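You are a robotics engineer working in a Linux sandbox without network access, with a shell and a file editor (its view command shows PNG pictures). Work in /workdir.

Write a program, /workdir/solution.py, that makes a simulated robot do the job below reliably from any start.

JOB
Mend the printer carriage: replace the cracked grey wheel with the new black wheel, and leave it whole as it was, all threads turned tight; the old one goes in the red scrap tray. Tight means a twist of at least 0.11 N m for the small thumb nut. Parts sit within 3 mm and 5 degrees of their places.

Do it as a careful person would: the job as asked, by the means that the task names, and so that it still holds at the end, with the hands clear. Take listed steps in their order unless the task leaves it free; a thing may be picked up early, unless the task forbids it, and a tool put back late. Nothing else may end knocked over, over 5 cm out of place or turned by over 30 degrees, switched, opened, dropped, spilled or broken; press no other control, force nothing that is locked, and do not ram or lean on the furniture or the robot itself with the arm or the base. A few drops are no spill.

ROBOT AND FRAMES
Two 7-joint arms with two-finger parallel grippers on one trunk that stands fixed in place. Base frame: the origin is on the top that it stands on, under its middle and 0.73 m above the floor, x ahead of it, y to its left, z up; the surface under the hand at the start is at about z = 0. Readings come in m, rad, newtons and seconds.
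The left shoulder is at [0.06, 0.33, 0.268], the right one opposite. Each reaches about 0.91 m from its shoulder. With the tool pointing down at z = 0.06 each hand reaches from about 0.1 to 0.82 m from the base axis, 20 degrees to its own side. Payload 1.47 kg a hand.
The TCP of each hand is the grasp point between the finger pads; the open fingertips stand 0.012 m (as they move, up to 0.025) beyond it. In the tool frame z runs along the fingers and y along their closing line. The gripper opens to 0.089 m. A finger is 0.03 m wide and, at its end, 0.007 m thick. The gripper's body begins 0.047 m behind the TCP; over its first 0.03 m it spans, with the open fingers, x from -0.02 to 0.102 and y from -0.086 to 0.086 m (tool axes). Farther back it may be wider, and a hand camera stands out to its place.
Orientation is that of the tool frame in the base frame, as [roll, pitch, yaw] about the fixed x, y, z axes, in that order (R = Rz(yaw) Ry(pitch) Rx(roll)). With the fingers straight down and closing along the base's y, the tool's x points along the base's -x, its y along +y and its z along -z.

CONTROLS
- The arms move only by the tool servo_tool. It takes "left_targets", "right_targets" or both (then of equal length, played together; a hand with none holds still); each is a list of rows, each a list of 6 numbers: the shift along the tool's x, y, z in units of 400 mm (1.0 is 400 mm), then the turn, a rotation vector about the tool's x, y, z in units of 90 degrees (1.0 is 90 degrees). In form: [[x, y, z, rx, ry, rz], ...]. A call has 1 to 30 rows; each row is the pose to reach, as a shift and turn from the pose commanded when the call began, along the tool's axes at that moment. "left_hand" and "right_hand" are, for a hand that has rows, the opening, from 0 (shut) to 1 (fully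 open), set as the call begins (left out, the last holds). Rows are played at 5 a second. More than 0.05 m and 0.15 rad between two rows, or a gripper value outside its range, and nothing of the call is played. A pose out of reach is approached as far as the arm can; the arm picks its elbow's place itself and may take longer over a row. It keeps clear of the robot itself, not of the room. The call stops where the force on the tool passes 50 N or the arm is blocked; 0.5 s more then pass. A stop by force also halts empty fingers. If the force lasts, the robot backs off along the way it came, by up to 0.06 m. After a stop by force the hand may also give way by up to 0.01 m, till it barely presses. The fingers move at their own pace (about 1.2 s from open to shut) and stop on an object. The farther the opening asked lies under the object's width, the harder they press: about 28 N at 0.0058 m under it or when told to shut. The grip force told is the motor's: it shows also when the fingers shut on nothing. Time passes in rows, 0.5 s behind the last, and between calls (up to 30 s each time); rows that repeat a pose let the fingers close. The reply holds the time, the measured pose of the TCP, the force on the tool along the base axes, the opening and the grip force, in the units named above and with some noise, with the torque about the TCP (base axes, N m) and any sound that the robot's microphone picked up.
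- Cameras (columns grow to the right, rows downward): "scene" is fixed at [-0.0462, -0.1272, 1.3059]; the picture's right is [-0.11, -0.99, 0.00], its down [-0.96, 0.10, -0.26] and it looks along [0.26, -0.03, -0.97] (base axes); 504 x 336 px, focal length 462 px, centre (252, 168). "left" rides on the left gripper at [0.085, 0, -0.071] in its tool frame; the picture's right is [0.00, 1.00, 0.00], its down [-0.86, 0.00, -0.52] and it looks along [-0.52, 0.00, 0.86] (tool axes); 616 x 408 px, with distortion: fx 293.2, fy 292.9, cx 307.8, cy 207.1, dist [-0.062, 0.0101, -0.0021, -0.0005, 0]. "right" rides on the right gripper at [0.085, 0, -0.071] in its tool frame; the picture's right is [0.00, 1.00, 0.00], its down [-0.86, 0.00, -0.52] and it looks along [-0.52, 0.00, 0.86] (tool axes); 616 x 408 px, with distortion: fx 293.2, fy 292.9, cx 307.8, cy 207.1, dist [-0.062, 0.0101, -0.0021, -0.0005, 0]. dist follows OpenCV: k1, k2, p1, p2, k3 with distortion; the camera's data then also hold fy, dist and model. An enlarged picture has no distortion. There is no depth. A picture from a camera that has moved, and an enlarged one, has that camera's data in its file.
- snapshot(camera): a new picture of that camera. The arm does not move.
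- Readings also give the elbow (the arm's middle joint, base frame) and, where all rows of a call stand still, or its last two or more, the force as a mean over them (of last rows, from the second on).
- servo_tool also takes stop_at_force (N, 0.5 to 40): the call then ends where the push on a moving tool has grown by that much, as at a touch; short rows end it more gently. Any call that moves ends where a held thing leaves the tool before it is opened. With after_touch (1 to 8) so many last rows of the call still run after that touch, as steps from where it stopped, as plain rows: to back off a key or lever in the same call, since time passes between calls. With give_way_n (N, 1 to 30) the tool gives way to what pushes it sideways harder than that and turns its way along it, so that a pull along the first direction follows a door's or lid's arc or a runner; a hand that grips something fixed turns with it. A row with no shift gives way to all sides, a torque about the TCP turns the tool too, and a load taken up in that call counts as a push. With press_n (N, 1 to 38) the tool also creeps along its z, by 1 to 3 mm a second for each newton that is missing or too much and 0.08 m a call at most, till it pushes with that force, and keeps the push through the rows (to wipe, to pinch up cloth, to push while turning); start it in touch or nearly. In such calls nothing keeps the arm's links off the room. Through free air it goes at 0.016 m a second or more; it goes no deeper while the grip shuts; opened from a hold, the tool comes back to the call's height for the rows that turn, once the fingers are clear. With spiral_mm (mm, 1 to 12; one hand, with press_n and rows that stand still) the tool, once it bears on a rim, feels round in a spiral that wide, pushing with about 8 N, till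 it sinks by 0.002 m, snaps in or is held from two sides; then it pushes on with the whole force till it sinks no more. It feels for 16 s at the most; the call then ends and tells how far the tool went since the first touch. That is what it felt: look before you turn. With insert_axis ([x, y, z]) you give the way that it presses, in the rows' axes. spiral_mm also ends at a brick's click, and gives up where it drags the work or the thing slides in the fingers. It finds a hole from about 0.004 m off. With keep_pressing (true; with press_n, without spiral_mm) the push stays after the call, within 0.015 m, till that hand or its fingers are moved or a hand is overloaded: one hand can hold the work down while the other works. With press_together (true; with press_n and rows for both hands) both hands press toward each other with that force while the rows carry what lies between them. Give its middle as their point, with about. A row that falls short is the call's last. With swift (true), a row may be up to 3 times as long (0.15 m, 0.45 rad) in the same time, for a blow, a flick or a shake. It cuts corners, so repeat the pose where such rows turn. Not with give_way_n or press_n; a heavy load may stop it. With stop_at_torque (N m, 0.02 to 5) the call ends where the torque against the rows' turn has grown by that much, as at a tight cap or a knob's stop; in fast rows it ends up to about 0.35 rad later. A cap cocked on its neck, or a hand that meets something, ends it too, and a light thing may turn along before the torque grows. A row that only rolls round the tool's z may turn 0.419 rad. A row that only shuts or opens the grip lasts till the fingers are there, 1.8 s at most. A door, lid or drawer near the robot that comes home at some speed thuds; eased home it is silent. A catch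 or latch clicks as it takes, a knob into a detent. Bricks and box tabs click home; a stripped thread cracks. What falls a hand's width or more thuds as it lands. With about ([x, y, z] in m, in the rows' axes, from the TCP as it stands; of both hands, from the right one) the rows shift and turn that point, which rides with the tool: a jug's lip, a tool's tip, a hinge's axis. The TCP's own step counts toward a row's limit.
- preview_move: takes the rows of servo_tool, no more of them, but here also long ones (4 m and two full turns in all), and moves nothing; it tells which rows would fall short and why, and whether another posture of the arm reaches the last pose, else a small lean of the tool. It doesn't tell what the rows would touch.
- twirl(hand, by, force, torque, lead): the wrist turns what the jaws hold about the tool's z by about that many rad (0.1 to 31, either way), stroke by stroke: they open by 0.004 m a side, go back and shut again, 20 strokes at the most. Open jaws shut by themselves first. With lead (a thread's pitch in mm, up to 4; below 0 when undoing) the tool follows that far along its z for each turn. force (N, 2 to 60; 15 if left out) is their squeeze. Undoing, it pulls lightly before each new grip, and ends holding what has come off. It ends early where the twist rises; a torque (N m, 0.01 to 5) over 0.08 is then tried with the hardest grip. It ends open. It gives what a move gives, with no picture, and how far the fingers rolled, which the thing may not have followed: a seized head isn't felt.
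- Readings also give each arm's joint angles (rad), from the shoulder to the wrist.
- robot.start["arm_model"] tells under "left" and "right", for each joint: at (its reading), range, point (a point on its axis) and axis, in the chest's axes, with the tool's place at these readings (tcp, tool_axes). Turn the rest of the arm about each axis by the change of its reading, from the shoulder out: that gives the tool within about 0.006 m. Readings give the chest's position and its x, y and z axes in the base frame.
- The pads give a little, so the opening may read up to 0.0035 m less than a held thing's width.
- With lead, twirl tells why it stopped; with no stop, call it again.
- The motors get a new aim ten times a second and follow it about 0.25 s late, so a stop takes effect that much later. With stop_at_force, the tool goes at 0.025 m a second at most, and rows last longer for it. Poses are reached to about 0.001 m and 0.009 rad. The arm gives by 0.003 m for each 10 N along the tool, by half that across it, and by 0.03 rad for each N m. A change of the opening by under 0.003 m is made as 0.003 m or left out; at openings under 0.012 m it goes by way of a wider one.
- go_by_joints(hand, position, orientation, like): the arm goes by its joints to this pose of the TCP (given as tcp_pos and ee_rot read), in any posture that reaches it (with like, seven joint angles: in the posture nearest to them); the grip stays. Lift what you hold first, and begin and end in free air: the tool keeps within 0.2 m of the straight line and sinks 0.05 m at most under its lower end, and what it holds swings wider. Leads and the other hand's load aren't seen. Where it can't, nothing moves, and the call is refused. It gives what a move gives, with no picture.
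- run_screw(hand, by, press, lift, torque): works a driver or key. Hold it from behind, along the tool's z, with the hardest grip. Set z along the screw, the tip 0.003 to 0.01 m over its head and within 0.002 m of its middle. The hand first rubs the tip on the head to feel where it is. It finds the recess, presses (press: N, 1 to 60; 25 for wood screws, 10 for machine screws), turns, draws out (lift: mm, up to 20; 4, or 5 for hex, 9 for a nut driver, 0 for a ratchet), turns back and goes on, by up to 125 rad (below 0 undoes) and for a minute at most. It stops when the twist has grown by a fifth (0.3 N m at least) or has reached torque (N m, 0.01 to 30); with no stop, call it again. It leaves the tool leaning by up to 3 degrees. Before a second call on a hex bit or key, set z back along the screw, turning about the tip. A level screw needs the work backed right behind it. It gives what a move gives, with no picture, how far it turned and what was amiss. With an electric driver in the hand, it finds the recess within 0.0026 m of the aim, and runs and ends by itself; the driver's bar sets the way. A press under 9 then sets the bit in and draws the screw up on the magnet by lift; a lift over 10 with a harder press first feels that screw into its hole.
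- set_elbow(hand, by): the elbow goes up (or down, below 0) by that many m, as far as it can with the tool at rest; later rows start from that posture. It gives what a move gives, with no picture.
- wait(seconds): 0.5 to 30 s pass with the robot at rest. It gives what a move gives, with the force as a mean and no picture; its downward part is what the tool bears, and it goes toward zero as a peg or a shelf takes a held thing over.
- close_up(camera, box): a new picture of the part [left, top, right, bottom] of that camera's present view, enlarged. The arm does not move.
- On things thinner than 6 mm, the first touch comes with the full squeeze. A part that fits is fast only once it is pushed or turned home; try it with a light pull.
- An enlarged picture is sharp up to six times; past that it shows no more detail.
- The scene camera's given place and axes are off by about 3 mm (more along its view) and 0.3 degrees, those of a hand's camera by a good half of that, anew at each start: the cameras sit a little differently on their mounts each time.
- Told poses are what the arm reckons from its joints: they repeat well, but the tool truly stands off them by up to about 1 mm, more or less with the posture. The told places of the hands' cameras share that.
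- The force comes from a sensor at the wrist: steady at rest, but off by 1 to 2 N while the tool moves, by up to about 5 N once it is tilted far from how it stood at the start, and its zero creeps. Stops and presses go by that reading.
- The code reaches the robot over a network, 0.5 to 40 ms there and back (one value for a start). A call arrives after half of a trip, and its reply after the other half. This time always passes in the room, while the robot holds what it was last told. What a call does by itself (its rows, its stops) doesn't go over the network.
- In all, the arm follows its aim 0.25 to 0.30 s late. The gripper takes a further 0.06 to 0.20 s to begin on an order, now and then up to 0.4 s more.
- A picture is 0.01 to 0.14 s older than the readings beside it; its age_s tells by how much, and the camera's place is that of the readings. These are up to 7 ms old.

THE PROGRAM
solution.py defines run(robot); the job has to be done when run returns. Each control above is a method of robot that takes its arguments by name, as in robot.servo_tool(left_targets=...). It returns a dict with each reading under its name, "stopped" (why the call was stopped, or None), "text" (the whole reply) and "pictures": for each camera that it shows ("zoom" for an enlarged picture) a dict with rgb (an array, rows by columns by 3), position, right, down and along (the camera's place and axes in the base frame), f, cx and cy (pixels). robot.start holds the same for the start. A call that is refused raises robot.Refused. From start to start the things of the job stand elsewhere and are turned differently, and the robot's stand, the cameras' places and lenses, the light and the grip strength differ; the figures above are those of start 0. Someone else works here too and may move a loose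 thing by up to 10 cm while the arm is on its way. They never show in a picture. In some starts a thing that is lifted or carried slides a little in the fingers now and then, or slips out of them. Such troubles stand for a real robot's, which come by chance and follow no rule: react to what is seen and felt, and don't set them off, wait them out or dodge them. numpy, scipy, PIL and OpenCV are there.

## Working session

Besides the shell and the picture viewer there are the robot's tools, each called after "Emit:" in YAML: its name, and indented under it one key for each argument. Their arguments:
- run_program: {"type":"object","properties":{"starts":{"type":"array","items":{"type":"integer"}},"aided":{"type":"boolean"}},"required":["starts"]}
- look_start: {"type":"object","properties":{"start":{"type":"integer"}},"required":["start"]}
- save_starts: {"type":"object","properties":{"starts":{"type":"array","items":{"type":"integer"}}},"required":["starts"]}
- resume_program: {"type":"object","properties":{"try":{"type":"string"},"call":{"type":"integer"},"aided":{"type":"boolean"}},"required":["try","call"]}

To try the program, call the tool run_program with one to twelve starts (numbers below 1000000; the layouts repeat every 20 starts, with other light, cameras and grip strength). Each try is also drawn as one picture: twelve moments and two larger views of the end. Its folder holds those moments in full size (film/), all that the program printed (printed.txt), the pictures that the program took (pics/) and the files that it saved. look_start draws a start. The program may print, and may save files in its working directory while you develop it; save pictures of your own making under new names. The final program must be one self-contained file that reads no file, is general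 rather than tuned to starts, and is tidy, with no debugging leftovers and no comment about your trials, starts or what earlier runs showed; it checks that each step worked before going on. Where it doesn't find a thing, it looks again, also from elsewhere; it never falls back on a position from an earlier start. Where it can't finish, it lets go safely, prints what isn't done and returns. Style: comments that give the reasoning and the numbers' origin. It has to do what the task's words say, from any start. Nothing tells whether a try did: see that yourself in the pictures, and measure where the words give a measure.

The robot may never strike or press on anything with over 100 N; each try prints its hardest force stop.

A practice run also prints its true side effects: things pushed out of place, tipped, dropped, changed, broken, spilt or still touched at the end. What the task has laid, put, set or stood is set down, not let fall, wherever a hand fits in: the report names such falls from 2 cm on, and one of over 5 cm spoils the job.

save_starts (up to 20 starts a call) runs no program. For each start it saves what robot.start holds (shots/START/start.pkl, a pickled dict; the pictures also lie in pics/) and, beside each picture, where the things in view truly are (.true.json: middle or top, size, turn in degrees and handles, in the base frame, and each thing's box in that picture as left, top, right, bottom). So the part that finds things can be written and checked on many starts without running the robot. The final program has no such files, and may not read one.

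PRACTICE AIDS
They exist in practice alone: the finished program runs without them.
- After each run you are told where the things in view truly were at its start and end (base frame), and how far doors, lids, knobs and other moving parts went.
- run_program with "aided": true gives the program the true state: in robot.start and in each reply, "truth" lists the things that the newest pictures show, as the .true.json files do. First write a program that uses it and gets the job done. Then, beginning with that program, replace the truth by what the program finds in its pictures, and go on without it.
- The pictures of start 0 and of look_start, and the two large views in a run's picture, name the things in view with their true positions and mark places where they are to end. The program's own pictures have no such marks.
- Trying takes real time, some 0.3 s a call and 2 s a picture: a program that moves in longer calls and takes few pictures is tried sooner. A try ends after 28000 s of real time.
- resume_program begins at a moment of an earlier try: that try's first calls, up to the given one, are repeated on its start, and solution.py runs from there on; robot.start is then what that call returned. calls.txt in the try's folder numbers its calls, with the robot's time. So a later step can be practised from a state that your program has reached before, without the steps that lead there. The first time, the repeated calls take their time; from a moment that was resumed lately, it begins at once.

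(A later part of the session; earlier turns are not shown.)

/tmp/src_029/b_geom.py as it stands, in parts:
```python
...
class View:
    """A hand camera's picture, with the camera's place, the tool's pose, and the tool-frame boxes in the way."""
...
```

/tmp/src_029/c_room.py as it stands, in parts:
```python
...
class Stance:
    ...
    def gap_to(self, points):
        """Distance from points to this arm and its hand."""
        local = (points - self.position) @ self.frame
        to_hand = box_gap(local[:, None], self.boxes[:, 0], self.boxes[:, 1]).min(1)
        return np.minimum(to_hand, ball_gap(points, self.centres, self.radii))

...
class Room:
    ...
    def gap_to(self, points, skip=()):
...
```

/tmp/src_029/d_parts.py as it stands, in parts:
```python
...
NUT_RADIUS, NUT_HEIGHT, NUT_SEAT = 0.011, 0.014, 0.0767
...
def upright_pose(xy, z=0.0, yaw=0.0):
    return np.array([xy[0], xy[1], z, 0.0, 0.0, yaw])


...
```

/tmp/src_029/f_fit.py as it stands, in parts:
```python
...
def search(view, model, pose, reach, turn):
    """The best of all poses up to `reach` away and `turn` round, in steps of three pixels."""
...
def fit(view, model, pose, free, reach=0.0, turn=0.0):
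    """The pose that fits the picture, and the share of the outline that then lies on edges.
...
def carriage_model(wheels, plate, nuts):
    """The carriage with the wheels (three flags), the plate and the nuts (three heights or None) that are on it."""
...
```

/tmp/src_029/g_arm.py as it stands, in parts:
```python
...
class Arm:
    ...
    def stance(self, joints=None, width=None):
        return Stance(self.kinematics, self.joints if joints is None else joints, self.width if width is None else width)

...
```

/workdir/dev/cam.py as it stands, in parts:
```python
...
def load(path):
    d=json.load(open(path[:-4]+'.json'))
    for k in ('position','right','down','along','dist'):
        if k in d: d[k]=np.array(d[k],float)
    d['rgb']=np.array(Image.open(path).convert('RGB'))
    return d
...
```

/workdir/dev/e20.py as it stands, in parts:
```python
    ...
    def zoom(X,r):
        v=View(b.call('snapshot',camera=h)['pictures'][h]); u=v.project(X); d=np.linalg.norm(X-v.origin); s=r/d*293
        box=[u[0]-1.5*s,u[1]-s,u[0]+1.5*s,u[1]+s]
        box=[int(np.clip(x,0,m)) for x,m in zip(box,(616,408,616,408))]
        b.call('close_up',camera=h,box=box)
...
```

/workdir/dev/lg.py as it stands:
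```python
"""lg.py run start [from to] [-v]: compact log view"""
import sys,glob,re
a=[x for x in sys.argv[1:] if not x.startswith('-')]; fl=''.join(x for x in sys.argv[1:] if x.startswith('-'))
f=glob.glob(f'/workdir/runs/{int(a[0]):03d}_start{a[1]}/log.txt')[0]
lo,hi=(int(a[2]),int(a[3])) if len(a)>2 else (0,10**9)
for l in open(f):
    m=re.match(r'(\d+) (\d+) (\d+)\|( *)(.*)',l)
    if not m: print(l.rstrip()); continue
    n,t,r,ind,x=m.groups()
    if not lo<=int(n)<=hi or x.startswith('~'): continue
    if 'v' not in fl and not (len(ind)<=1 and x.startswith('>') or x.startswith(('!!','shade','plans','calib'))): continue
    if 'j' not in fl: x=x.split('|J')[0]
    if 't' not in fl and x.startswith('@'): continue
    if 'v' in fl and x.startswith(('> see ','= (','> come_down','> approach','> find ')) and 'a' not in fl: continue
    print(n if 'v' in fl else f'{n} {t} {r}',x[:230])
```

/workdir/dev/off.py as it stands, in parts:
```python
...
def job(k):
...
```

```bash
cd /workdir; cat > dev/t22.py <<'E'
exec(open('/workdir/dev/off.py').read())
import re
j=job(4); A=dict(l=j.arms[0],r=j.arms[1])
def parts(a,b):
    D=cdist(a.centres,b.centres)-a.radii[:,None]-b.radii; i,k=np.unravel_index(D.argmin(),D.shape)
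    h1=cdist(a.points,b.centres)-b.radii; h2=cdist(b.points,a.centres)-a.radii
    return f'links {D.min()*1000:.0f} ({i},{k}) hand-links {h1.min()*1000:.0f} ({h1.min(0).argmin()}) ohand-links {h2.min()*1000:.0f} ({h2.min(0).argmin()}) hands {b.gap_to(a.points).min()*1000:.0f}'
ok=[]
for f in sorted(glob.glob('/workdir/runs/0[12]*/log.txt')):
    J={};W={};seen=set()
    for l in open(f):
        m=re.search(r'^(\d+).*# (..) (.) .* w ([\d.]+) (.*)\|J (.*)',l)
        if not m: continue
        n,c,h,w,t,q=m.groups(); J[h]=np.array(eval(q)); W[h]=float(w); o='lr'[h=='l']
        if o not in J: continue
        if 'would meet' in t:
            k=tuple((J[h]*5).round())
            if k in seen: continue
            seen.add(k); print(f[14:26],n,h,re.search('would meet ([a-z ]*)',t)[1],parts(A[h].stance(J[h],W[h]),A[o].stance(J[o],W[o])))
        elif c=='se' and 'out of reach' not in t:
            a,b=A[h].stance(J[h],W[h]),A[o].stance(J[o],W[o])
            if np.linalg.norm(a.position-b.position)<0.45:
              ok.append(((cdist(a.centres,b.centres)-a.radii[:,None]-b.radii).min(),min((cdist(a.points,b.centres)-b.radii).min(),(cdist(b.points,a.centres)-a.radii).min()),f[14:26],n,h,a,b))
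print(a.trunk,len(a.centres))
for key in (0,1):
    seen=set()
    for x in sorted(ok,key=lambda x:x[key]):
        if x[2] in seen: continue
        seen.add(x[2]); print('ok',x[2:5],parts(*x[5:]))
        if len(seen)>6: break
E
python dev/t22.py
```

```text
020_start24/ 71 l the other arm links 84 (28,16) hand-links 12 (10) ohand-links 116 (33) hands 12
020_start24/ 116 l the other arm links 36 (30,13) hand-links 10 (10) ohand-links 148 (30) hands 10
020_start34/ 661 l the other arm links 48 (30,16) hand-links 19 (10) ohand-links 256 (33) hands 19
029_start43/ 334 l the other arm links 63 (30,13) hand-links 10 (10) ohand-links 204 (33) hands 10
029_start43/ 338 l the other arm links 72 (30,16) hand-links 8 (10) ohand-links 208 (33) hands 8
029_start43/ 345 l the other arm links 63 (30,13) hand-links 14 (10) ohand-links 224 (33) hands 14
029_start43/ 349 l the other arm links 71 (30,13) hand-links 21 (10) ohand-links 223 (33) hands 21
029_start43/ 392 l the other arm links 68 (30,13) hand-links 10 (10) ohand-links 205 (33) hands 10
029_start43/ 451 l the other arm links 65 (30,13) hand-links 7 (10) ohand-links 203 (33) hands 7
029_start43/ 466 l the other arm links 66 (30,16) hand-links 16 (10) ohand-links 222 (33) hands 16
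029_start44/ 116 l the other arm links 41 (30,13) hand-links 12 (10) ohand-links 143 (30) hands 12
029_start46/ 325 l the other arm links 60 (30,16) hand-links 13 (13) ohand-links 263 (31) hands 13
029_start46/ 382 l the other arm links 64 (30,16) hand-links 16 (13) ohand-links 260 (30) hands 16
029_start56/ 99 r the other arm links 75 (30,14) hand-links 19 (8) ohand-links 167 (30) hands 19
029_start56/ 115 r the other arm links 56 (30,11) hand-links 13 (8) ohand-links 152 (30) hands 13
029_start56/ 349 r the other arm links 91 (30,11) hand-links 22 (8) ohand-links 274 (33) hands 22
19 34
ok ('029_start44/', '64', 'l') links -3 (28,10) hand-links 50 (10) ohand-links 136 (33) hands 50
ok ('020_start24/', '83', 'l') links -0 (28,10) hand-links 48 (10) ohand-links 136 (33) hands 48
ok ('029_start45/', '323', 'l') links 20 (28,10) hand-links 96 (10) ohand-links 107 (33) hands 96
ok ('029_start47/', '390', 'l') links 21 (28,10) hand-links 47 (10) ohand-links 161 (33) hands 47
ok ('029_start46/', '88', 'r') links 22 (29,29) hand-links 53 (30) ohand-links 94 (30) hands 11
ok ('029_start41/', '571', 'r') links 23 (30,26) hand-links 1 (26) ohand-links 110 (30) hands 1
ok ('018_start2/l', '548', 'r') links 25 (29,29) hand-links 56 (30) ohand-links 89 (30) hands 9
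ok ('029_start41/', '571', 'r') links 23 (30,26) hand-links 1 (26) ohand-links 110 (30) hands 1
ok ('029_start43/', '460', 'l') links 69 (30,16) hand-links 3 (10) ohand-links 207 (33) hands 3
ok ('029_start56/', '83', 'r') links 46 (30,11) hand-links 3 (8) ohand-links 210 (33) hands 3
ok ('020_start24/', '60', 'l') links 46 (33,26) hand-links 6 (10) ohand-links 76 (33) hands 6
ok ('029_start44/', '76', 'l') links 33 (33,26) hand-links 8 (10) ohand-links 105 (31) hands 8
ok ('020_start36/', '68', 'r') links 54 (30,11) hand-links 12 (8) ohand-links 210 (32) hands 12
ok ('029_start46/', '343', 'l') links 60 (30,16) hand-links 12 (13) ohand-links 263 (30) hands 12
```

```bash
cd /workdir; python dev/lg.py 29 47 | grep -v "let_go" | cut -c1-200 | tail -32; python dev/lg.py 29 47 545 640 -vta | grep -v "# se\|# go\|= (\|> approach\|> see" | cut -c1-130 | head -70
```

```text
188 329 1059 > take_off  thumb nut 2
227 430 1344 > take_off  thumb nut 3
265 525 1625 > take_off  back plate
288 560 1671 > pick_out_old 
292 565 1676 shade 0.86
292 565 1676 shade 0.19
292 565 1676 shade 0.19
292 565 1676 > scrap 
318 600 1725 > put_on  black wheel
326 614 1736 !! the fingers didn't shut on the black wheel
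329 617 1738 > put_on  black wheel
383 688 1827 > put_on  back plate
414 734 1886 > put_on  thumb nut 1
471 858 2235 > put_on  thumb nut 2
528 970 2500 > put_on  thumb nut 3
573 1073 2769 > tighten 
575 1075 2773 plans [ 0.206 -0.074  0.     0.     0.     4.141] [('r', 0, 42, 4), ('r', 0, 42, 4), ('r', 0, 42, 4)]
601 1112 2809 !! the carriage was moved
601 1112 2809 > tighten 
653 1172 2875 !! the carriage doesn't stay where it is seen
653 1172 2875 > survey 
693 1213 2923 > tighten 
735 1259 2977 !! the carriage doesn't stay where it is seen
735 1259 2977 > tighten 
823 1352 3085 plans [ 0.204 -0.073  0.     0.     0.     4.132] [('r', 0, 42, 4), ('r', 0, 42, 4), ('r', 0, 42, 4)]
857 1392 3130 !! the carriage was moved
857 1392 3130 > survey 
896 1430 3177 > tighten 
988 1527 3287 !! the carriage doesn't stay where it is seen
988 1527 3287 > tighten 
1001 1542 3307 plans [ 0.205 -0.073  0.     0.     0.     4.135] [('r', 0, 42, 4), ('r', 0, 42, 4), ('r', 0, 42, 4)]
1010 1557 3319 !! the carriage was moved
545 @ clos l he 204,-84,44/-107 wh 194,-81,59/132 wh 243,-67,59/-107 wh 227,-120,59/-107 pl 214,-87,70/-107 nu 194,-81,84/46 nu 24
545 fit 227.4,-119.0,100.4 -90.8 d -0.1,0.7,0.1,2.8,3.3,0.0 s 1.00
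545 = True
547 > screw_down  thumb nut 3
547 > run_nut  thumb nut 3 34.6991 0.0004
560 = False
560 > run_nut  thumb nut 3 12.0000 0.0012 0.1000
562 = True
563 > let_go 
569 @ clos l he 215,-80,44/-123 wh 206,-74,59/117 wh 257,-74,59/-123 wh 227,-121,59/-123 pl 223,-85,70/-123 nu 206,-74,84/30 nu 25
569 fit 206.2,-73.6,0.3 237.2 d 12.2,6.9,-0.0,0.0,0.0,-276.6 s 0.83
571 @ clos l he 215,-80,44/-123 wh 206,-74,59/117 wh 257,-74,59/-123 wh 227,-121,59/-123 pl 223,-85,70/-123 nu 206,-74,84/30 nu 25
571 fit 206.8,-73.8,0.3 237.3 d 0.6,-0.1,-0.0,0.0,0.0,1.5 s 0.74
573 @ clos l he 215,-80,44/-123 wh 206,-74,59/117 wh 257,-74,59/-123 wh 227,-121,59/-123 pl 223,-85,70/-123 nu 206,-74,84/30 nu 25
573 fit 226.9,-121.0,77.0 237.3 d -1.0,-0.5,0.0,0.0,0.0,0.0 s 0.96
573 fit 227.4,-121.3,78.1 237.3 d -0.4,-0.7,0.0,0.0,0.0,0.0 s 0.96
573 > tighten 
573 > hold 
575 @ clos l he 215,-80,44/-123 wh 206,-74,59/117 wh 257,-74,59/-123 wh 227,-121,59/-123 pl 223,-85,70/-123 nu 206,-74,84/30 nu 25
575 fit 206.1,-74.0,0.3 237.3 d -0.8,-0.2,-0.0,0.0,0.0,-0.0 s 0.76
575 plans [ 0.206 -0.074  0.     0.     0.     4.141] [('r', 0, 42, 4), ('r', 0, 42, 4), ('r', 0, 42, 4)]
577 > calibrate 
581 @ clos r he 215,-80,44/-123 wh 206,-74,59/117 wh 257,-74,59/-123 wh 227,-121,59/-123 pl 223,-85,70/-123 nu 206,-74,84/30 nu 25
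581 fit 205.5,-73.9,0.0 236.7 d -0.6,0.0,0.0,0.0,0.0,-10.5 s 0.48
581 > find  carriage
584 @ snap r he 215,-80,44/-123 wh 206,-74,59/117 wh 257,-74,59/-123 wh 227,-121,59/-123 pl 223,-85,70/-123 nu 206,-74,84/30 nu 25
586 @ snap r he 215,-80,44/-123 wh 206,-74,59/117 wh 257,-74,59/-123 wh 227,-121,59/-123 pl 223,-85,70/-123 nu 206,-74,84/30 nu 25
588 @ snap r he 215,-80,44/-123 wh 206,-74,59/117 wh 257,-74,59/-123 wh 227,-121,59/-123 pl 223,-85,70/-123 nu 206,-74,84/30 nu 25
588 > try_places  carriage <3>
588 > inspect  carriage [ 0.205  -0.075   0.      0.      0.      4.1888]
591 @ clos r he 215,-80,44/-123 wh 206,-74,59/117 wh 257,-74,59/-123 wh 227,-121,59/-123 pl 223,-85,70/-123 nu 206,-74,84/30 nu 25
591 fit 205.1,-73.1,0.0 237.0 d 0.1,1.9,0.0,0.0,0.0,-53.0 s 0.56
594 @ clos r he 215,-80,44/-123 wh 206,-74,59/117 wh 257,-74,59/-123 wh 227,-121,59/-123 pl 223,-85,70/-123 nu 206,-74,84/30 nu 25
594 fit 205.0,-73.4,0.0 236.9 d -0.1,-0.2,0.0,0.0,0.0,-1.4 s 0.57
598 @ clos r he 215,-80,44/-123 wh 206,-74,59/117 wh 257,-74,59/-123 wh 227,-121,59/-123 pl 223,-85,70/-123 nu 206,-74,84/30 nu 25
598 fit 204.8,-73.2,0.0 237.2 d -0.2,0.2,0.0,0.0,0.0,5.7 s 0.51
601 @ clos r he 215,-80,44/-123 wh 206,-74,59/117 wh 257,-74,59/-123 wh 227,-121,59/-123 pl 223,-85,70/-123 nu 206,-74,84/30 nu 25
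601 fit 201.9,-73.3,0.0 237.5 d -2.9,-0.1,0.0,0.0,0.0,5.3 s 0.45
601 !! the carriage was moved
601 > let_go 
601 > tighten 
601 > hold 
601 > find  carriage
604 @ snap r he 215,-80,44/-123 wh 206,-74,59/117 wh 257,-74,59/-123 wh 227,-121,59/-123 pl 223,-85,70/-123 nu 206,-74,84/30 nu 25
606 @ snap r he 215,-80,44/-123 wh 206,-74,59/117 wh 257,-74,59/-123 wh 227,-121,59/-123 pl 223,-85,70/-123 nu 206,-74,84/30 nu 25
608 @ snap r he 215,-80,44/-123 wh 206,-74,59/117 wh 257,-74,59/-123 wh 227,-121,59/-123 pl 223,-85,70/-123 nu 206,-74,84/30 nu 25
608 > try_places  carriage <3>
608 > inspect  carriage [ 0.203  -0.073   0.      0.      0.      4.1888]
611 @ clos r he 215,-80,44/-123 wh 206,-74,59/117 wh 257,-74,59/-123 wh 227,-121,59/-123 pl 223,-85,70/-123 nu 206,-74,84/30 nu 25
611 fit 204.3,-72.2,0.0 236.7 d 1.3,0.8,0.0,0.0,0.0,-57.9 s 0.55
614 @ clos r he 215,-80,44/-123 wh 206,-74,59/117 wh 257,-74,59/-123 wh 227,-121,59/-123 pl 223,-85,70/-123 nu 206,-74,84/30 nu 25
614 fit 205.0,-72.8,0.0 237.3 d 0.7,-0.7,0.0,0.0,0.0,11.3 s 0.37
614 > find  carriage
617 @ snap r he 215,-80,44/-123 wh 206,-74,59/117 wh 257,-74,59/-123 wh 227,-121,59/-123 pl 223,-85,70/-123 nu 206,-74,84/30 nu 25
619 @ snap r he 215,-80,44/-123 wh 206,-74,59/117 wh 257,-74,59/-123 wh 227,-121,59/-123 pl 223,-85,70/-123 nu 206,-74,84/30 nu 25
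621 @ snap r he 215,-80,44/-123 wh 206,-74,59/117 wh 257,-74,59/-123 wh 227,-121,59/-123 pl 223,-85,70/-123 nu 206,-74,84/30 nu 25
621 > try_places  carriage <3>
621 > inspect  carriage [ 0.205  -0.073   0.      0.      0.      4.1888]
624 @ clos r he 215,-80,44/-123 wh 206,-74,59/117 wh 257,-74,59/-123 wh 227,-121,59/-123 pl 223,-85,70/-123 nu 206,-74,84/30 nu 25
624 fit 204.3,-72.3,0.0 236.6 d -0.7,0.7,0.0,0.0,0.0,-59.6 s 0.56
627 @ clos r he 215,-80,44/-123 wh 206,-74,59/117 wh 257,-74,59/-123 wh 227,-121,59/-123 pl 223,-85,70/-123 nu 206,-74,84/30 nu 25
627 fit 204.3,-73.1,0.0 237.2 d 0.0,-0.8,0.0,0.0,0.0,10.2 s 0.35
627 > find  carriage
630 @ snap r he 215,-80,44/-123 wh 206,-74,59/117 wh 257,-74,59/-123 wh 227,-121,59/-123 pl 223,-85,70/-123 nu 206,-74,84/30 nu 25
632 @ snap r he 215,-80,44/-123 wh 206,-74,59/117 wh 257,-74,59/-123 wh 227,-121,59/-123 pl 223,-85,70/-123 nu 206,-74,84/30 nu 25
634 @ snap r he 215,-80,44/-123 wh 206,-74,59/117 wh 257,-74,59/-123 wh 227,-121,59/-123 pl 223,-85,70/-123 nu 206,-74,84/30 nu 25
634 > try_places  carriage <3>
634 > inspect  carriage [ 0.205  -0.073   0.      0.      0.      4.1888]
637 @ clos r he 215,-80,44/-123 wh 206,-74,59/117 wh 257,-74,59/-123 wh 227,-121,59/-123 pl 223,-85,70/-123 nu 206,-74,84/30 nu 25
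637 fit 204.1,-72.6,0.0 236.6 d -0.9,0.4,0.0,0.0,0.0,-59.2 s 0.57
```

```bash
cd /workdir; grep -n "close_up" runs/029_start47/calls.txt | sed -n '1,400p' | awk -F'[:. ]+' '$2>=570 && $2<=615' | cut -c1-120 | head; python - <<'E'
from PIL import Image
import glob,os
fs=[f for f in sorted(glob.glob('/workdir/runs/029_start47/pics/*zoom.png'))]
print(len(fs),[os.path.basename(f)[:-9] for f in fs])
E
cat src/f_fit.py | sed -n 1,196p
```

```text
571:571 1071.8 s close_up
573:573 1073.3 s close_up
575:575 1074.6 s close_up
581:581 1086.8 s close_up
591:591 1098.9 s close_up
594:594 1101.2 s close_up
598:598 1109.2 s close_up
601:601 1112.0 s close_up
611:611 1124.5 s close_up
614:614 1126.8 s close_up
123 ['046', '054', '058', '070', '074', '082', '086', '089', '092', '094', '097', '100', '1019', '101', '1023', '1033', '1036', '1046', '1049', '1059', '1062', '1065', '1069', '1072', '113', '120', '140', '154', '181', '217', '226', '261', '268', '302', '310', '326', '334', '335', '337', '355', '362', '365', '376', '380', '390', '393', '403', '408', '427', '429', '434', '444', '449', '459', '461', '465', '474', '479', '506', '516', '519', '521', '525', '534', '539', '577', '579', '581', '584', '593', '598', '623', '626', '628', '630', '636', '646', '649', '653', '656', '666', '669', '680', '683', '693', '696', '706', '709', '749', '753', '763', '766', '776', '779', '790', '793', '803', '806', '816', '819', '829', '831', '833', '835', '837', '839', '878', '882', '884', '894', '897', '907', '910', '913', '917', '955', '959', '969', '971', '973', '975', '977', '979']

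# ----------------------------------------------------------------------------
# Close looks: outlines of the parts fitted to the edges in an enlarged picture
# ----------------------------------------------------------------------------

FAINT_EDGE = 3.0  # grey levels a pixel; the grain makes about 1


def circle(xy, z, radius):
    """An outline is an array of points, each with the direction of the edge there."""
    turn = np.linspace(0, 2 * np.pi, max(20, int(5000 * radius)), endpoint=False)
    outward = np.c_[np.cos(turn), np.sin(turn), 0 * turn]
    return np.stack([at(xy, z) + radius * outward, np.cross(UP, outward)], 1)


def polygon(corners, z):
    edges = []
    for a, b in zip(corners, np.roll(corners, -1, 0)):
        length = np.linalg.norm(b - a)
        edges += [(at(a + (b - a) * k / length, z), at((b - a) / length, 0))
                  for k in np.arange(0.002, length - 0.0015, 0.0015)]
    return np.array(edges)


class Model:
    """An outline in a thing's own frame, with upright cylinders (xy, radius, foot, top) that can hide parts of it."""

    def __init__(self, outlines, cylinders=()):
        self.outline, self.cylinders = np.concatenate(outlines), cylinders
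        low, high = self.outline[:, 0].min(0), self.outline[:, 0].max(0)
        self.middle = (low + high) / 2

    def seen(self, view, pose):
        """The part of the outline that the view can show."""
        points = self.outline[:, 0]
        to_eye = (view.origin - pose[:3]) @ turned(pose) - points
        free = np.ones(len(points), bool)
        for xy, radius, foot, top in self.cylinders:
            for z in np.linspace(foot, top, 4):
                share = (z - points[:, 2]) / to_eye[:, 2]
                passing = points[:, :2] + to_eye[:, :2] * share[:, None]
                free &= (z < points[:, 2] + 0.003) | (np.linalg.norm(passing - xy, axis=1) > radius + 0.0005)
        points = placed(pose, points)
        free &= view.inside(view.project(points), 4)
        # The hand's fingers and what they hold: does the line of sight cross one of their boxes?
        local, eye = (points - view.position) @ view.frame, (view.origin - view.position) @ view.frame
        sight = np.where(np.abs(eye - local) < 1e-9, 1e-9, eye - local)
        for low, high in view.hiders:
            entry, leave = np.sort([(low - local) / sight, (high - local) / sight], axis=0)
            free &= np.maximum(entry.max(1), 0.02) > leave.min(1)
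        return self.outline[free]


class SideModel(Model):
    """A round part on its side, as barrels (radius, from y, to y). Their flanks and the near halves of their rims show."""

    def __init__(self, barrels):
        self.barrels, self.axis = barrels, barrels[0][0] * UP
        super().__init__(self.facing(UP))

    def facing(self, eye):
        turn, outlines = rot([0, np.arctan2(eye[0], eye[2]), 0]) @ rot([-np.pi / 2, 0, 0]), []
        for radius, first, last in self.barrels:  # drawn round z, with the eye toward -y
            rims = np.concatenate([circle((0, 0), end, radius - 0.0003) for end in (first, last)])
            flanks = [((x, 0, z), UP) for x in (-radius, radius) for z in np.arange(first + 0.001, last - 0.0005, 0.001)]
            outlines += [rims[rims[:, 0, 1] < -0.2 * radius], np.array(flanks)]
        return [outline @ turn.T + [self.axis, np.zeros(3)] for outline in outlines]

    def seen(self, view, pose):
        return Model(self.facing((view.origin - pose[:3]) @ turned(pose) - self.axis)).seen(view, pose)


def drawn(view, outline, pose):
    """The outline's pixels and its normals in the picture."""
    points, directions = placed(pose, outline[:, 0]), outline[:, 1] @ turned(pose).T
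    pixels = view.project(points)
    along = view.project(points + 1e-4 * directions) - pixels
    return pixels, along[:, ::-1] * [1, -1] / np.maximum(np.linalg.norm(along, axis=1), 1e-9)[:, None]


@functools.lru_cache(8)
def gradients(view):
    """Per colour; the square root lifts the edges of the dark parts."""
    lifted = cv2.GaussianBlur(np.sqrt(view.rgb.astype(np.float32) * 255 + 800), (0, 0), 1.3)
    return cv2.Sobel(lifted, -1, 1, 0, scale=0.125), cv2.Sobel(lifted, -1, 0, 1, scale=0.125)


def edge_strength(view, pixels, normals):
    """How much more the colour changes across the outline than along it. Pixels: tries by points by 2."""
    gx, gy = (cv2.remap(g, pixels.astype(np.float32), None, cv2.INTER_LINEAR) for g in gradients(view))
    nx, ny = normals[:, :1], normals[:, 1:]
    return np.sqrt(np.maximum(((gx * nx + gy * ny) ** 2 - (gx * ny - gy * nx) ** 2).sum(-1), 0))


def search(view, model, pose, reach, turn):
    """The best of all poses up to `reach` away and `turn` round, in steps of three pixels."""
    outline = model.seen(view, pose)
    if len(outline) < 10:
        return pose
    outline = outline[::max(1, len(outline) // 130)]
    middle, lever = placed(pose, model.middle), np.abs(outline[:, 0] - model.middle).max()
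    step = 3 * np.linalg.norm(middle - view.origin) / view.focal[0]
    ticks = np.arange(-np.ceil(reach / step), np.ceil(reach / step) + 1) * step
    shifts = np.array([(x, y, 0.0) for x in ticks for y in ticks])[:30000]
    best = (-1.0, pose)
    for yaw in np.linspace(-turn, turn, 2 * int(np.ceil(turn * min(lever, 0.02) / step)) + 1):
        trial = pose + [0, 0, 0, 0, 0, yaw]
        trial[:3] = middle - turned(trial) @ model.middle
        points = placed(trial, outline[:, 0])
        strength = edge_strength(view, view.project(points + shifts[:, None]), drawn(view, outline, trial)[1])
        scores = (strength / (strength + FAINT_EDGE)).mean(1)
        if scores.max() > best[0]:
            best = (scores.max(), trial + np.r_[shifts[np.argmax(scores)], 0, 0, 0])
    return best[1]


def nearest_edges(view, outline, pose, span):
    """For each point of the outline: the edge up to `span` pixels across it, the normal, and a weight."""
    pixels, normals = drawn(view, outline, pose)
    offsets = np.arange(-span, span + 0.1, 0.5)
    strength = edge_strength(view, pixels + offsets[:, None, None] * normals, normals)
    peak = (strength[1:-1] >= strength[:-2]) & (strength[1:-1] > strength[2:])
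    rating = peak * strength[1:-1] / (strength[1:-1] + FAINT_EDGE) * np.exp(-(offsets[1:-1, None] / span) ** 2)
    k, i = np.argmax(rating, 0) + 1, np.arange(len(pixels))
    before, top, after = strength[k - 1, i], strength[k, i], strength[k + 1, i]
    offset = offsets[k] + 0.25 * np.clip((after - before) / np.maximum(2 * top - before - after, 1e-6), -1, 1)
    return pixels + offset[:, None] * normals, normals, (rating.max(0) > 0) * ramp(top, 0.5 * FAINT_EDGE, 2 * FAINT_EDGE)


def misfit(view, outline, pose, edges):
    """Pixels between outline and edges. Those beyond a pixel or so count ever less: they belong to something else."""
    found, normals, weights = edges
    off = ((view.project(placed(pose, outline[:, 0])) - found) * normals).sum(1)
    return np.sqrt(weights) * np.sign(off) * np.sqrt(np.log1p(off ** 2))


def fit(view, model, pose, free, reach=0.0, turn=0.0):
    """The pose that fits the picture, and the share of the outline that then lies on edges.

    `free` says how far each of the six numbers may be expected to stray; 0 keeps it.
    """
    pose = search(view, model, pose, reach, turn) if reach else np.array(pose, float)
    guess, loose = pose.copy(), np.flatnonzero(free)
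    spread = np.eye(6)[loose] * free
    for span in (7, 4, 3):
        outline = model.seen(view, pose)
        if len(outline) < 10:
            return pose, 0.0
        edges = nearest_edges(view, outline, pose, span)
        # Neighbouring points err together, so ten of them count as one reading good to a pixel.
        steps = least_squares(lambda x: np.r_[0.3 * misfit(view, outline, guess + x @ spread, edges), x],
                              (pose - guess)[loose] / np.array(free)[loose], max_nfev=20).x
        pose = guess + steps @ spread
    found, _, weights = nearest_edges(view, outline, pose, 3)
    close = np.linalg.norm(found - drawn(view, outline, pose)[0], axis=1) < 1.6
    return pose, float((close & (weights > 0.3)).sum() / max(len(outline), 0.4 * len(model.outline)))


def calibrate(views, model, poses):
    """The camera's error on its mount, from one thing seen at several rolls of the wrist; and that thing's pose.

    A thing that stands still seems to go round with the wrist by just that error.
    """
    outlines = [model.seen(view, pose) for view, pose in zip(views, poses)]
    edges = [nearest_edges(view, outline, pose, 3) for view, outline, pose in zip(views, outlines, poses)]
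    guess = upright_pose(np.mean(poses, axis=0), 0.0, poses[0][5])
    # The mounts are good to 0.002 m and 0.2 degrees, and the table is at z = 0 within the arm's 0.001 m.
    spread = np.r_[[0.002] * 3, [0.0035] * 3, 0.01, 0.01, 0.001, 0.004, 0.004, 0.1]

    def residuals(x):
        error, pose = (x * spread)[:6], guess + (x * spread)[6:]
        return np.concatenate([x] + [0.3 * misfit(v.mounted(error), o, pose, e) for v, o, e in zip(views, outlines, edges)])

    def offsets(x):
        error, pose = (x * spread)[:6], guess + (x * spread)[6:]
        return np.concatenate([x] + [0.1 * e[2] * ((drawn(v.mounted(error), o, pose)[0] - e[0]) * e[1]).sum(1)
                                     for v, o, e in zip(views, outlines, edges)])

    steps = least_squares(residuals, least_squares(offsets, np.zeros(12)).x).x * spread
    return steps[:6], guess + steps[6:]


def nut_outlines(xy=(0, 0), foot=0.0):
    """The top's rim, just inside the knurl, and the bore's chamfer."""
    return [circle(xy, foot + NUT_HEIGHT, radius) for radius in (0.0107, 0.00365)]


def wheel_outlines(xy=(0, 0), foot=0.0):
    """The bearing's two bright rings, and the edge of the tyre's flat side."""
    return [circle(xy, foot + WHEEL_HEIGHT, radius) for radius in (0.00355, 0.00465, 0.00675, 0.00755, 0.0098)]


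def plate_outlines(foot=0.0):
    top = foot + PLATE_HEIGHT
    return [polygon(PLATE_OUTLINE, top)] + [circle(xy, top, 0.0037) for xy in STUDS]
```

```bash
cd /workdir; python - <<'E'
from PIL import Image
fs=['584','593','598','623','636','646']
M=Image.new('RGB',(1232,1224))
for k,f in enumerate(fs): M.paste(Image.open(f'/workdir/runs/029_start47/pics/{f}_zoom.png').resize((616,408)),(k%2*616,k//2*408))
M.save('/tmp/m.png')
E
grep -n " fit" runs/029_start47/log.txt | head -16 | cut -c1-120; cat dev/cam.py; cat dev/ov2.py | head -30
```

```text
54:40 44 75|      fit 189.6,-83.5,0.0 305.1 d -3.4,1.5,0.0,0.0,0.0,18.9 s 0.59
70:46 59 123|     fit 174.1,108.4,0.0 0.0 d -2.9,-0.6,0.0,0.0,0.0,0.0 s 0.99
81:50 63 132|     fit 190.4,-82.6,0.0 305.2 d 0.7,0.9,0.0,0.0,0.0,2.7 s 0.49
104:60 76 155|        fit 190.2,-81.8,0.0 304.5 d -0.8,-0.8,0.0,0.0,0.0,8.4 s 0.56
111:63 79 159|     fit 189.8,-82.4,0.0 304.7 d -0.4,-0.6,0.0,0.0,0.0,3.7 s 0.51
129:69 94 178|      fit 191.5,-84.7,0.0 305.1 d 1.6,-2.3,0.0,0.0,0.0,7.1 s 0.60
137:72 99 183|     fit 194.4,-83.2,0.0 305.0 d 3.0,1.5,0.0,0.0,0.0,-2.2 s 0.87
144:75 101 187|     fit 193.7,-83.6,0.0 305.2 d -0.7,-0.3,0.0,0.0,0.0,3.3 s 0.76
150:77 105 191|     fit 190.8,-84.5,0.0 305.1 d -2.9,-0.9,0.0,0.0,0.0,-1.6 s 0.67
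156:79 109 196|     fit 190.0,-81.5,0.0 305.0 d -0.8,3.1,0.0,0.0,0.0,-1.2 s 0.74
162:81 112 200|     fit 193.0,-80.8,0.0 305.0 d 3.0,0.7,0.0,0.0,0.0,0.0 s 0.73
169:84 115 204|     fit 192.3,-80.4,0.0 305.3 d -0.7,0.4,0.0,0.0,0.0,4.6 s 0.84
173:85 115 207|     fit 191.6,-82.9,0.3 305.1 d -0.6,-0.1,-0.0,0.0,0.0,0.3 s 0.91
193:94 138 228|     fit 191.8,-83.1,0.3 305.1 d 0.2,-0.2,-0.0,0.0,0.0,-0.3 s 0.93
205:100 146 252|    fit 191.9,-82.9,0.3 305.1 d 0.1,0.2,-0.0,0.0,0.0,-0.8 s 0.94
232:118 177 501|    fit 192.0,-83.4,0.3 305.2 d 0.1,-0.6,-0.0,0.0,0.0,2.8 s 0.94
import json, numpy as np, cv2
from PIL import Image
def load(path):
    d=json.load(open(path[:-4]+'.json'))
    for k in ('position','right','down','along','dist'):
        if k in d: d[k]=np.array(d[k],float)
    d['rgb']=np.array(Image.open(path).convert('RGB'))
    return d
def KD(p):
    return np.array([[p['f'],0,p['cx']],[0,p.get('fy',p['f']),p['cy']],[0,0,1.]]), np.array(p.get('dist',np.zeros(5)),float)
def proj(p,X):
    X=np.atleast_2d(X).astype(float); R=np.array([p['right'],p['down'],p['along']])
    K,D=KD(p)
    return cv2.projectPoints((X-p['position'])@R.T,np.zeros(3),np.zeros(3),K,D)[0][:,0]
def ray(p,uv):
    K,D=KD(p); n=cv2.undistortPoints(np.array(uv,float).reshape(-1,1,2),K,D)[:,0]
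    return np.c_[n,np.ones(len(n))]@np.array([p['right'],p['down'],p['along']])
def hit(p,uv,z):
    d=ray(p,uv); return p['position']+d*((z-p['position'][2])/d[:,2])[:,None]
import sys; sys.path.insert(0,'dev')
from cam import load
from PIL import Image
for f in 'a_head b_geom c_room'.split(): exec(open(f'src/{f}.py').read())
out=[]
for n,yaw,w in (('002',np.pi,0.03),('004',np.pi/2,0.03),('007',np.pi/2,0.08)):
    v=View(load(f'runs/006_start10/pics/{n}_zoom.png')); sc=1.5; im=cv2.resize(v.rgb,None,fx=sc,fy=sc)
    R=tool_frame(yaw); p=np.array([0.33,0,0.2])
    for lo,hi in hand_boxes(w):
        C=np.array(list(itertools.product(*zip(lo,hi)))); U=v.project(p+C@R.T)*sc
        cv2.polylines(im,[cv2.convexHull(U.astype(np.int32))],True,(255,0,0),1)
    out.append(im)
Image.fromarray(np.vstack([np.hstack(out[:2]),np.hstack([out[2],out[2]*0])])).save('/tmp/m.png')
```

View /tmp/m.png

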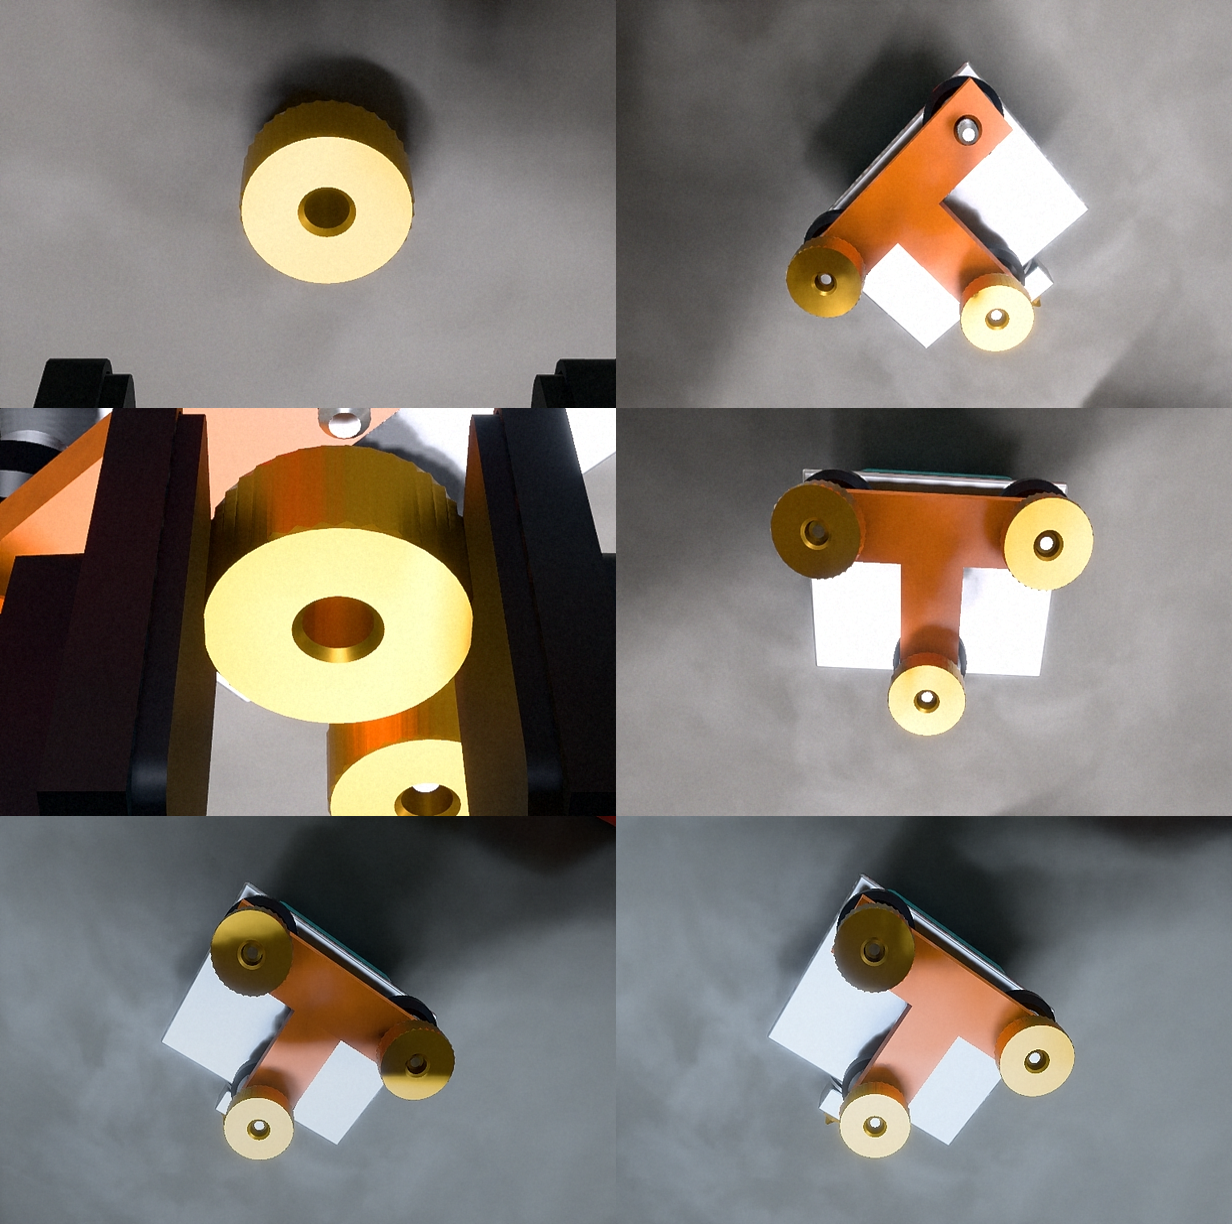

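```bash
cd /workdir; grep -n "class View" -A50 src/b_geom.py; cat > /tmp/t.py <<'E'
exec(open('/workdir/dev/off.py').read())
m=carriage_model([1,1,1],True,[NUT_SEAT]*3)
for n in '636 646 649 653 656 666 669 680 683'.split():
    p=load(f'/workdir/runs/029_start47/pics/{n}_zoom.png')
    v=View(p,np.array([0,0,5.]),np.eye(3),()); out=[]
    for free in ((.01,.01,0,0,0,.3),(.01,.01,.003,0,0,.3),(.01,.01,.003,.005,.005,.3)):
        q,s=fit(v,m,upright_pose((.206,-.074),0,np.radians(237)),free,.012,.3); out.append(f'{(q[:5]*1000).round(1)} {s:.2f}')
    print(n,*out)
E
python /tmp/t.py; grep -h calib runs/029*/log.txt | grep -v ">" | cut -c1-120
```

```text
39:class View:
40-    """A hand camera's picture, with the camera's place, the tool's pose, and the tool-frame boxes in the way."""
41-
42-    def __init__(self, picture, position, frame, hiders):
43-        self.rgb = np.asarray(picture["rgb"])
44-        self.height, self.width = self.rgb.shape[:2]
45-        self.position, self.frame, self.hiders = position, frame, hiders
46-        self.origin = self.told_origin = np.array(picture["position"], float)
47-        self.axes = self.told_axes = np.array([picture["right"], picture["down"], picture["along"]], float)
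48-        self.focal = np.array([picture["f"], picture.get("fy", picture["f"])], float)
49-        self.centre = np.array([picture["cx"], picture["cy"]], float)
50-        self.dist = np.array(picture.get("dist", np.zeros(5)), float)
51-
52-    def mounted(self, error):
53-        """Puts the camera where it truly sits: `error` is its shift and turn from the told place, in tool axes."""
54-        self.origin = self.told_origin + self.frame @ error[:3]
55-        self.axes = self.told_axes @ rot(self.frame @ error[3:]).T
56-        return self
57-
58-    def project(self, points):
59-        """Pixels of points in the base frame; far outside the picture for those that the lens can't see."""
60-        local = (np.asarray(points, float) - self.origin) @ self.axes.T
61-        depth = np.maximum(local[..., 2], 1e-4)
62-        x, y = local[..., 0] / depth, local[..., 1] / depth
63-        k1, k2, p1, p2, k3 = self.dist
64-        r2 = np.minimum(x * x + y * y, 3.0)  # the lens model holds only inside the picture
65-        gain = 1 + r2 * (k1 + r2 * (k2 + r2 * k3))
66-        u = x * gain + 2 * p1 * x * y + p2 * (r2 + 2 * x * x)
67-        v = y * gain + p1 * (r2 + 2 * y * y) + 2 * p2 * x * y
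68-        pixels = np.stack([u, v], -1) * self.focal + self.centre
69-        return np.where((r2 < 3.0)[..., None], pixels, -1e4)
70-
71-    def rays(self, pixels):
72-        matrix = np.array([[self.focal[0], 0, self.centre[0]], [0, self.focal[1], self.centre[1]], [0, 0, 1.0]])
73-        flat = cv2.undistortPoints(np.array(pixels, float).reshape(-1, 1, 2), matrix, self.dist)[:, 0]
74-        rays = np.c_[flat, np.ones(len(flat))] @ self.axes
75-        return rays / np.linalg.norm(rays, axis=1)[:, None]
76-
77-    def inside(self, pixels, margin=1):
78-        return ((pixels[..., 0] >= margin) & (pixels[..., 0] <= self.width - 1 - margin)
79-                & (pixels[..., 1] >= margin) & (pixels[..., 1] <= self.height - 1 - margin))
80-
81-
82-class Kinematics:
83-    """One arm, from robot.start["arm_model"]."""
84-
85-    def __init__(self, start, name):
86-        model, chest = start["arm_model"][name], np.array(start["chest position"])
87-        self.zero = np.array(model["at"])
88-        self.limits = np.array(model["range"])
89-        self.points = np.array(model["point"]) + chest
636 [205.5 -73.9   0.    0.    0. ] 0.48 [203.3 -73.8  -4.4   0.    0. ] 0.85 [203.6 -74.2  -4.7  -3.8  -4.7] 0.93
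646 [205.  -73.2   0.    0.    0. ] 0.56 [203.9 -73.7  -3.9   0.    0. ] 0.87 [204.3 -74.1  -4.2  -3.5  -4.8] 0.93
649 [205.  -73.4   0.    0.    0. ] 0.57 [203.8 -74.2  -4.2   0.    0. ] 0.86 [204.1 -74.5  -4.4  -4.1  -4.8] 0.94
653 [204.4 -73.2   0.    0.    0. ] 0.49 [205.7 -73.4  -4.8   0.    0. ] 0.93 [205.8 -73.6  -4.9  -2.4  -1. ] 0.93
656 [201.9 -73.3   0.    0.    0. ] 0.45 [205.6 -73.5  -4.8   0.    0. ] 0.82 [205.6 -73.7  -4.9  -3.4   1.3] 0.83
666 [204.3 -72.2   0.    0.    0. ] 0.55 [204.4 -74.7  -4.7   0.    0. ] 0.83 [204.5 -74.6  -4.8   1.4  -1.4] 0.85
669 [204.8 -72.6   0.    0.    0. ] 0.37 [204.6 -74.6  -5.    0.    0. ] 0.87 [204.8 -74.6  -5.1  -0.2  -2.4] 0.88
680 [204.2 -72.3   0.    0.    0. ] 0.58 [204.2 -74.9  -4.8   0.    0. ] 0.85 [204.3 -74.8  -4.8   1.2  -1.3] 0.85
683 [203.7 -73.1   0.    0.    0. ] 0.45 [204.  -75.1  -4.9   0.    0. ] 0.88 [204.2 -75.2  -5.   -0.6  -2.2] 0.89
67 90 185|    calib [-3.24  0.55  1.14 -0.31 -0.93 -0.58] [ 0.2037 -0.0179  0.0003  0.0029 -0.0066  5.4226]
68 84 171|    calib [ 1.01 -2.1  -1.33 -1.02  0.82 -2.62] [ 0.3392 -0.0935 -0.0003 -0.004  -0.006   4.0488]
91 136 276|    calib [-1.91 -1.71  1.42  1.3  -1.03 -1.31] [ 0.2479 -0.2578  0.0004  0.0059 -0.002  -0.283 ]
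69 90 176|    calib [ 0.64  0.22 -1.03 -0.16 -2.36  2.78] [ 0.3178 -0.188  -0.0002  0.0015 -0.0053  5.4086]
67 85 173|    calib [ 0.21  0.62  0.78 -0.97 -2.3  -1.42] [ 0.3323 -0.1596  0.0002  0.0018 -0.0032  4.4102]
84 115 205|    calib [-0.91 -1.97  1.37  2.19  0.7  -1.93] [ 0.1922 -0.0827  0.0003  0.001  -0.0056  5.3254]
91 153 312|    calib [-0.32 -1.17  1.53 -2.37 -0.69 -1.06] [ 0.3012 -0.2902  0.0003 -0.0053 -0.0004 -2.9911]
84 122 263|    calib [ 1.6   0.22 -0.95 -0.47 -2.13 -1.49] [ 0.202   0.1519 -0.0002 -0.0011 -0.008  -1.8749]
```

```bash
cd /workdir; python dev/lg.py 29 50 | grep -v "let_go\|shade" | cut -c1-170 | tail -44
```

```text
51 62 169 plans [ 0.141 -0.194  0.     0.     0.     3.793] []
51 62 170 plans [ 0.262 -0.291  0.     0.     0.     2.793] []
51 62 173 plans [ 0.301 -0.19   0.     0.     0.     3.293] []
51 62 175 plans [ 0.301 -0.29   0.     0.     0.     3.293] [('r', 1, 42, 8), ('r', 1, 42, 8)]
69 117 279 plans [ 0.303 -0.289  0.     0.     0.    -2.983] [('r', 1, 42, 8), ('r', 1, 42, 8)]
91 153 312 calib [-0.32 -1.17  1.53 -2.37 -0.69 -1.06] [ 0.3012 -0.2902  0.0003 -0.0053 -0.0004 -2.9911]
157 261 811 > take_off  thumb nut 1
196 362 1113 > take_off  thumb nut 2
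236 459 1406 > take_off  thumb nut 3
274 559 1750 > take_off  back plate
309 612 1818 > pick_out_old 
313 616 1823 > scrap 
339 650 1867 > put_on  black wheel
379 698 1932 !! the black wheel doesn't go over its stud
381 700 1934 > park 
388 719 1963 > put_on  black wheel
417 755 2002 > put_on  back plate
448 795 2046 > put_on  thumb nut 1
508 916 2374 > put_on  thumb nut 2
517 930 2385 !! the thumb nut 2 slipped out of the fingers
520 933 2387 > put_on  thumb nut 2
560 1018 2473 !! the thumb nut 2 slipped out of the fingers
563 1021 2475 > survey 
603 1057 2512 > put_on  thumb nut 2
621 1100 2562 !! the right arm can't get out of the way
624 1109 2567 > put_on  thumb nut 2
702 1300 2977 > put_on  thumb nut 3
711 1315 2991 !! there is no room to turn the thumb nut 3
713 1317 2993 > park 
720 1331 3009 > put_on  thumb nut 3
729 1342 3018 !! there is no room to turn the thumb nut 3
731 1344 3020 > park 
738 1354 3033 > survey 
773 1377 3067 > put_on  thumb nut 3
783 1407 3089 !! there is no room to turn the thumb nut 3
785 1409 3091 > park 
792 1419 3105 > put_on  thumb nut 3
801 1431 3114 !! there is no room to turn the thumb nut 3
803 1432 3116 > park 
810 1443 3130 > survey 
845 1466 3165 > put_on  thumb nut 3
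854 1496 3185 !! the fingers didn't shut on the thumb nut 3
857 1499 3187 > put_on  thumb nut 3
882 1535 3219 !! the thumb nut 3 slipped out of the fingers
```

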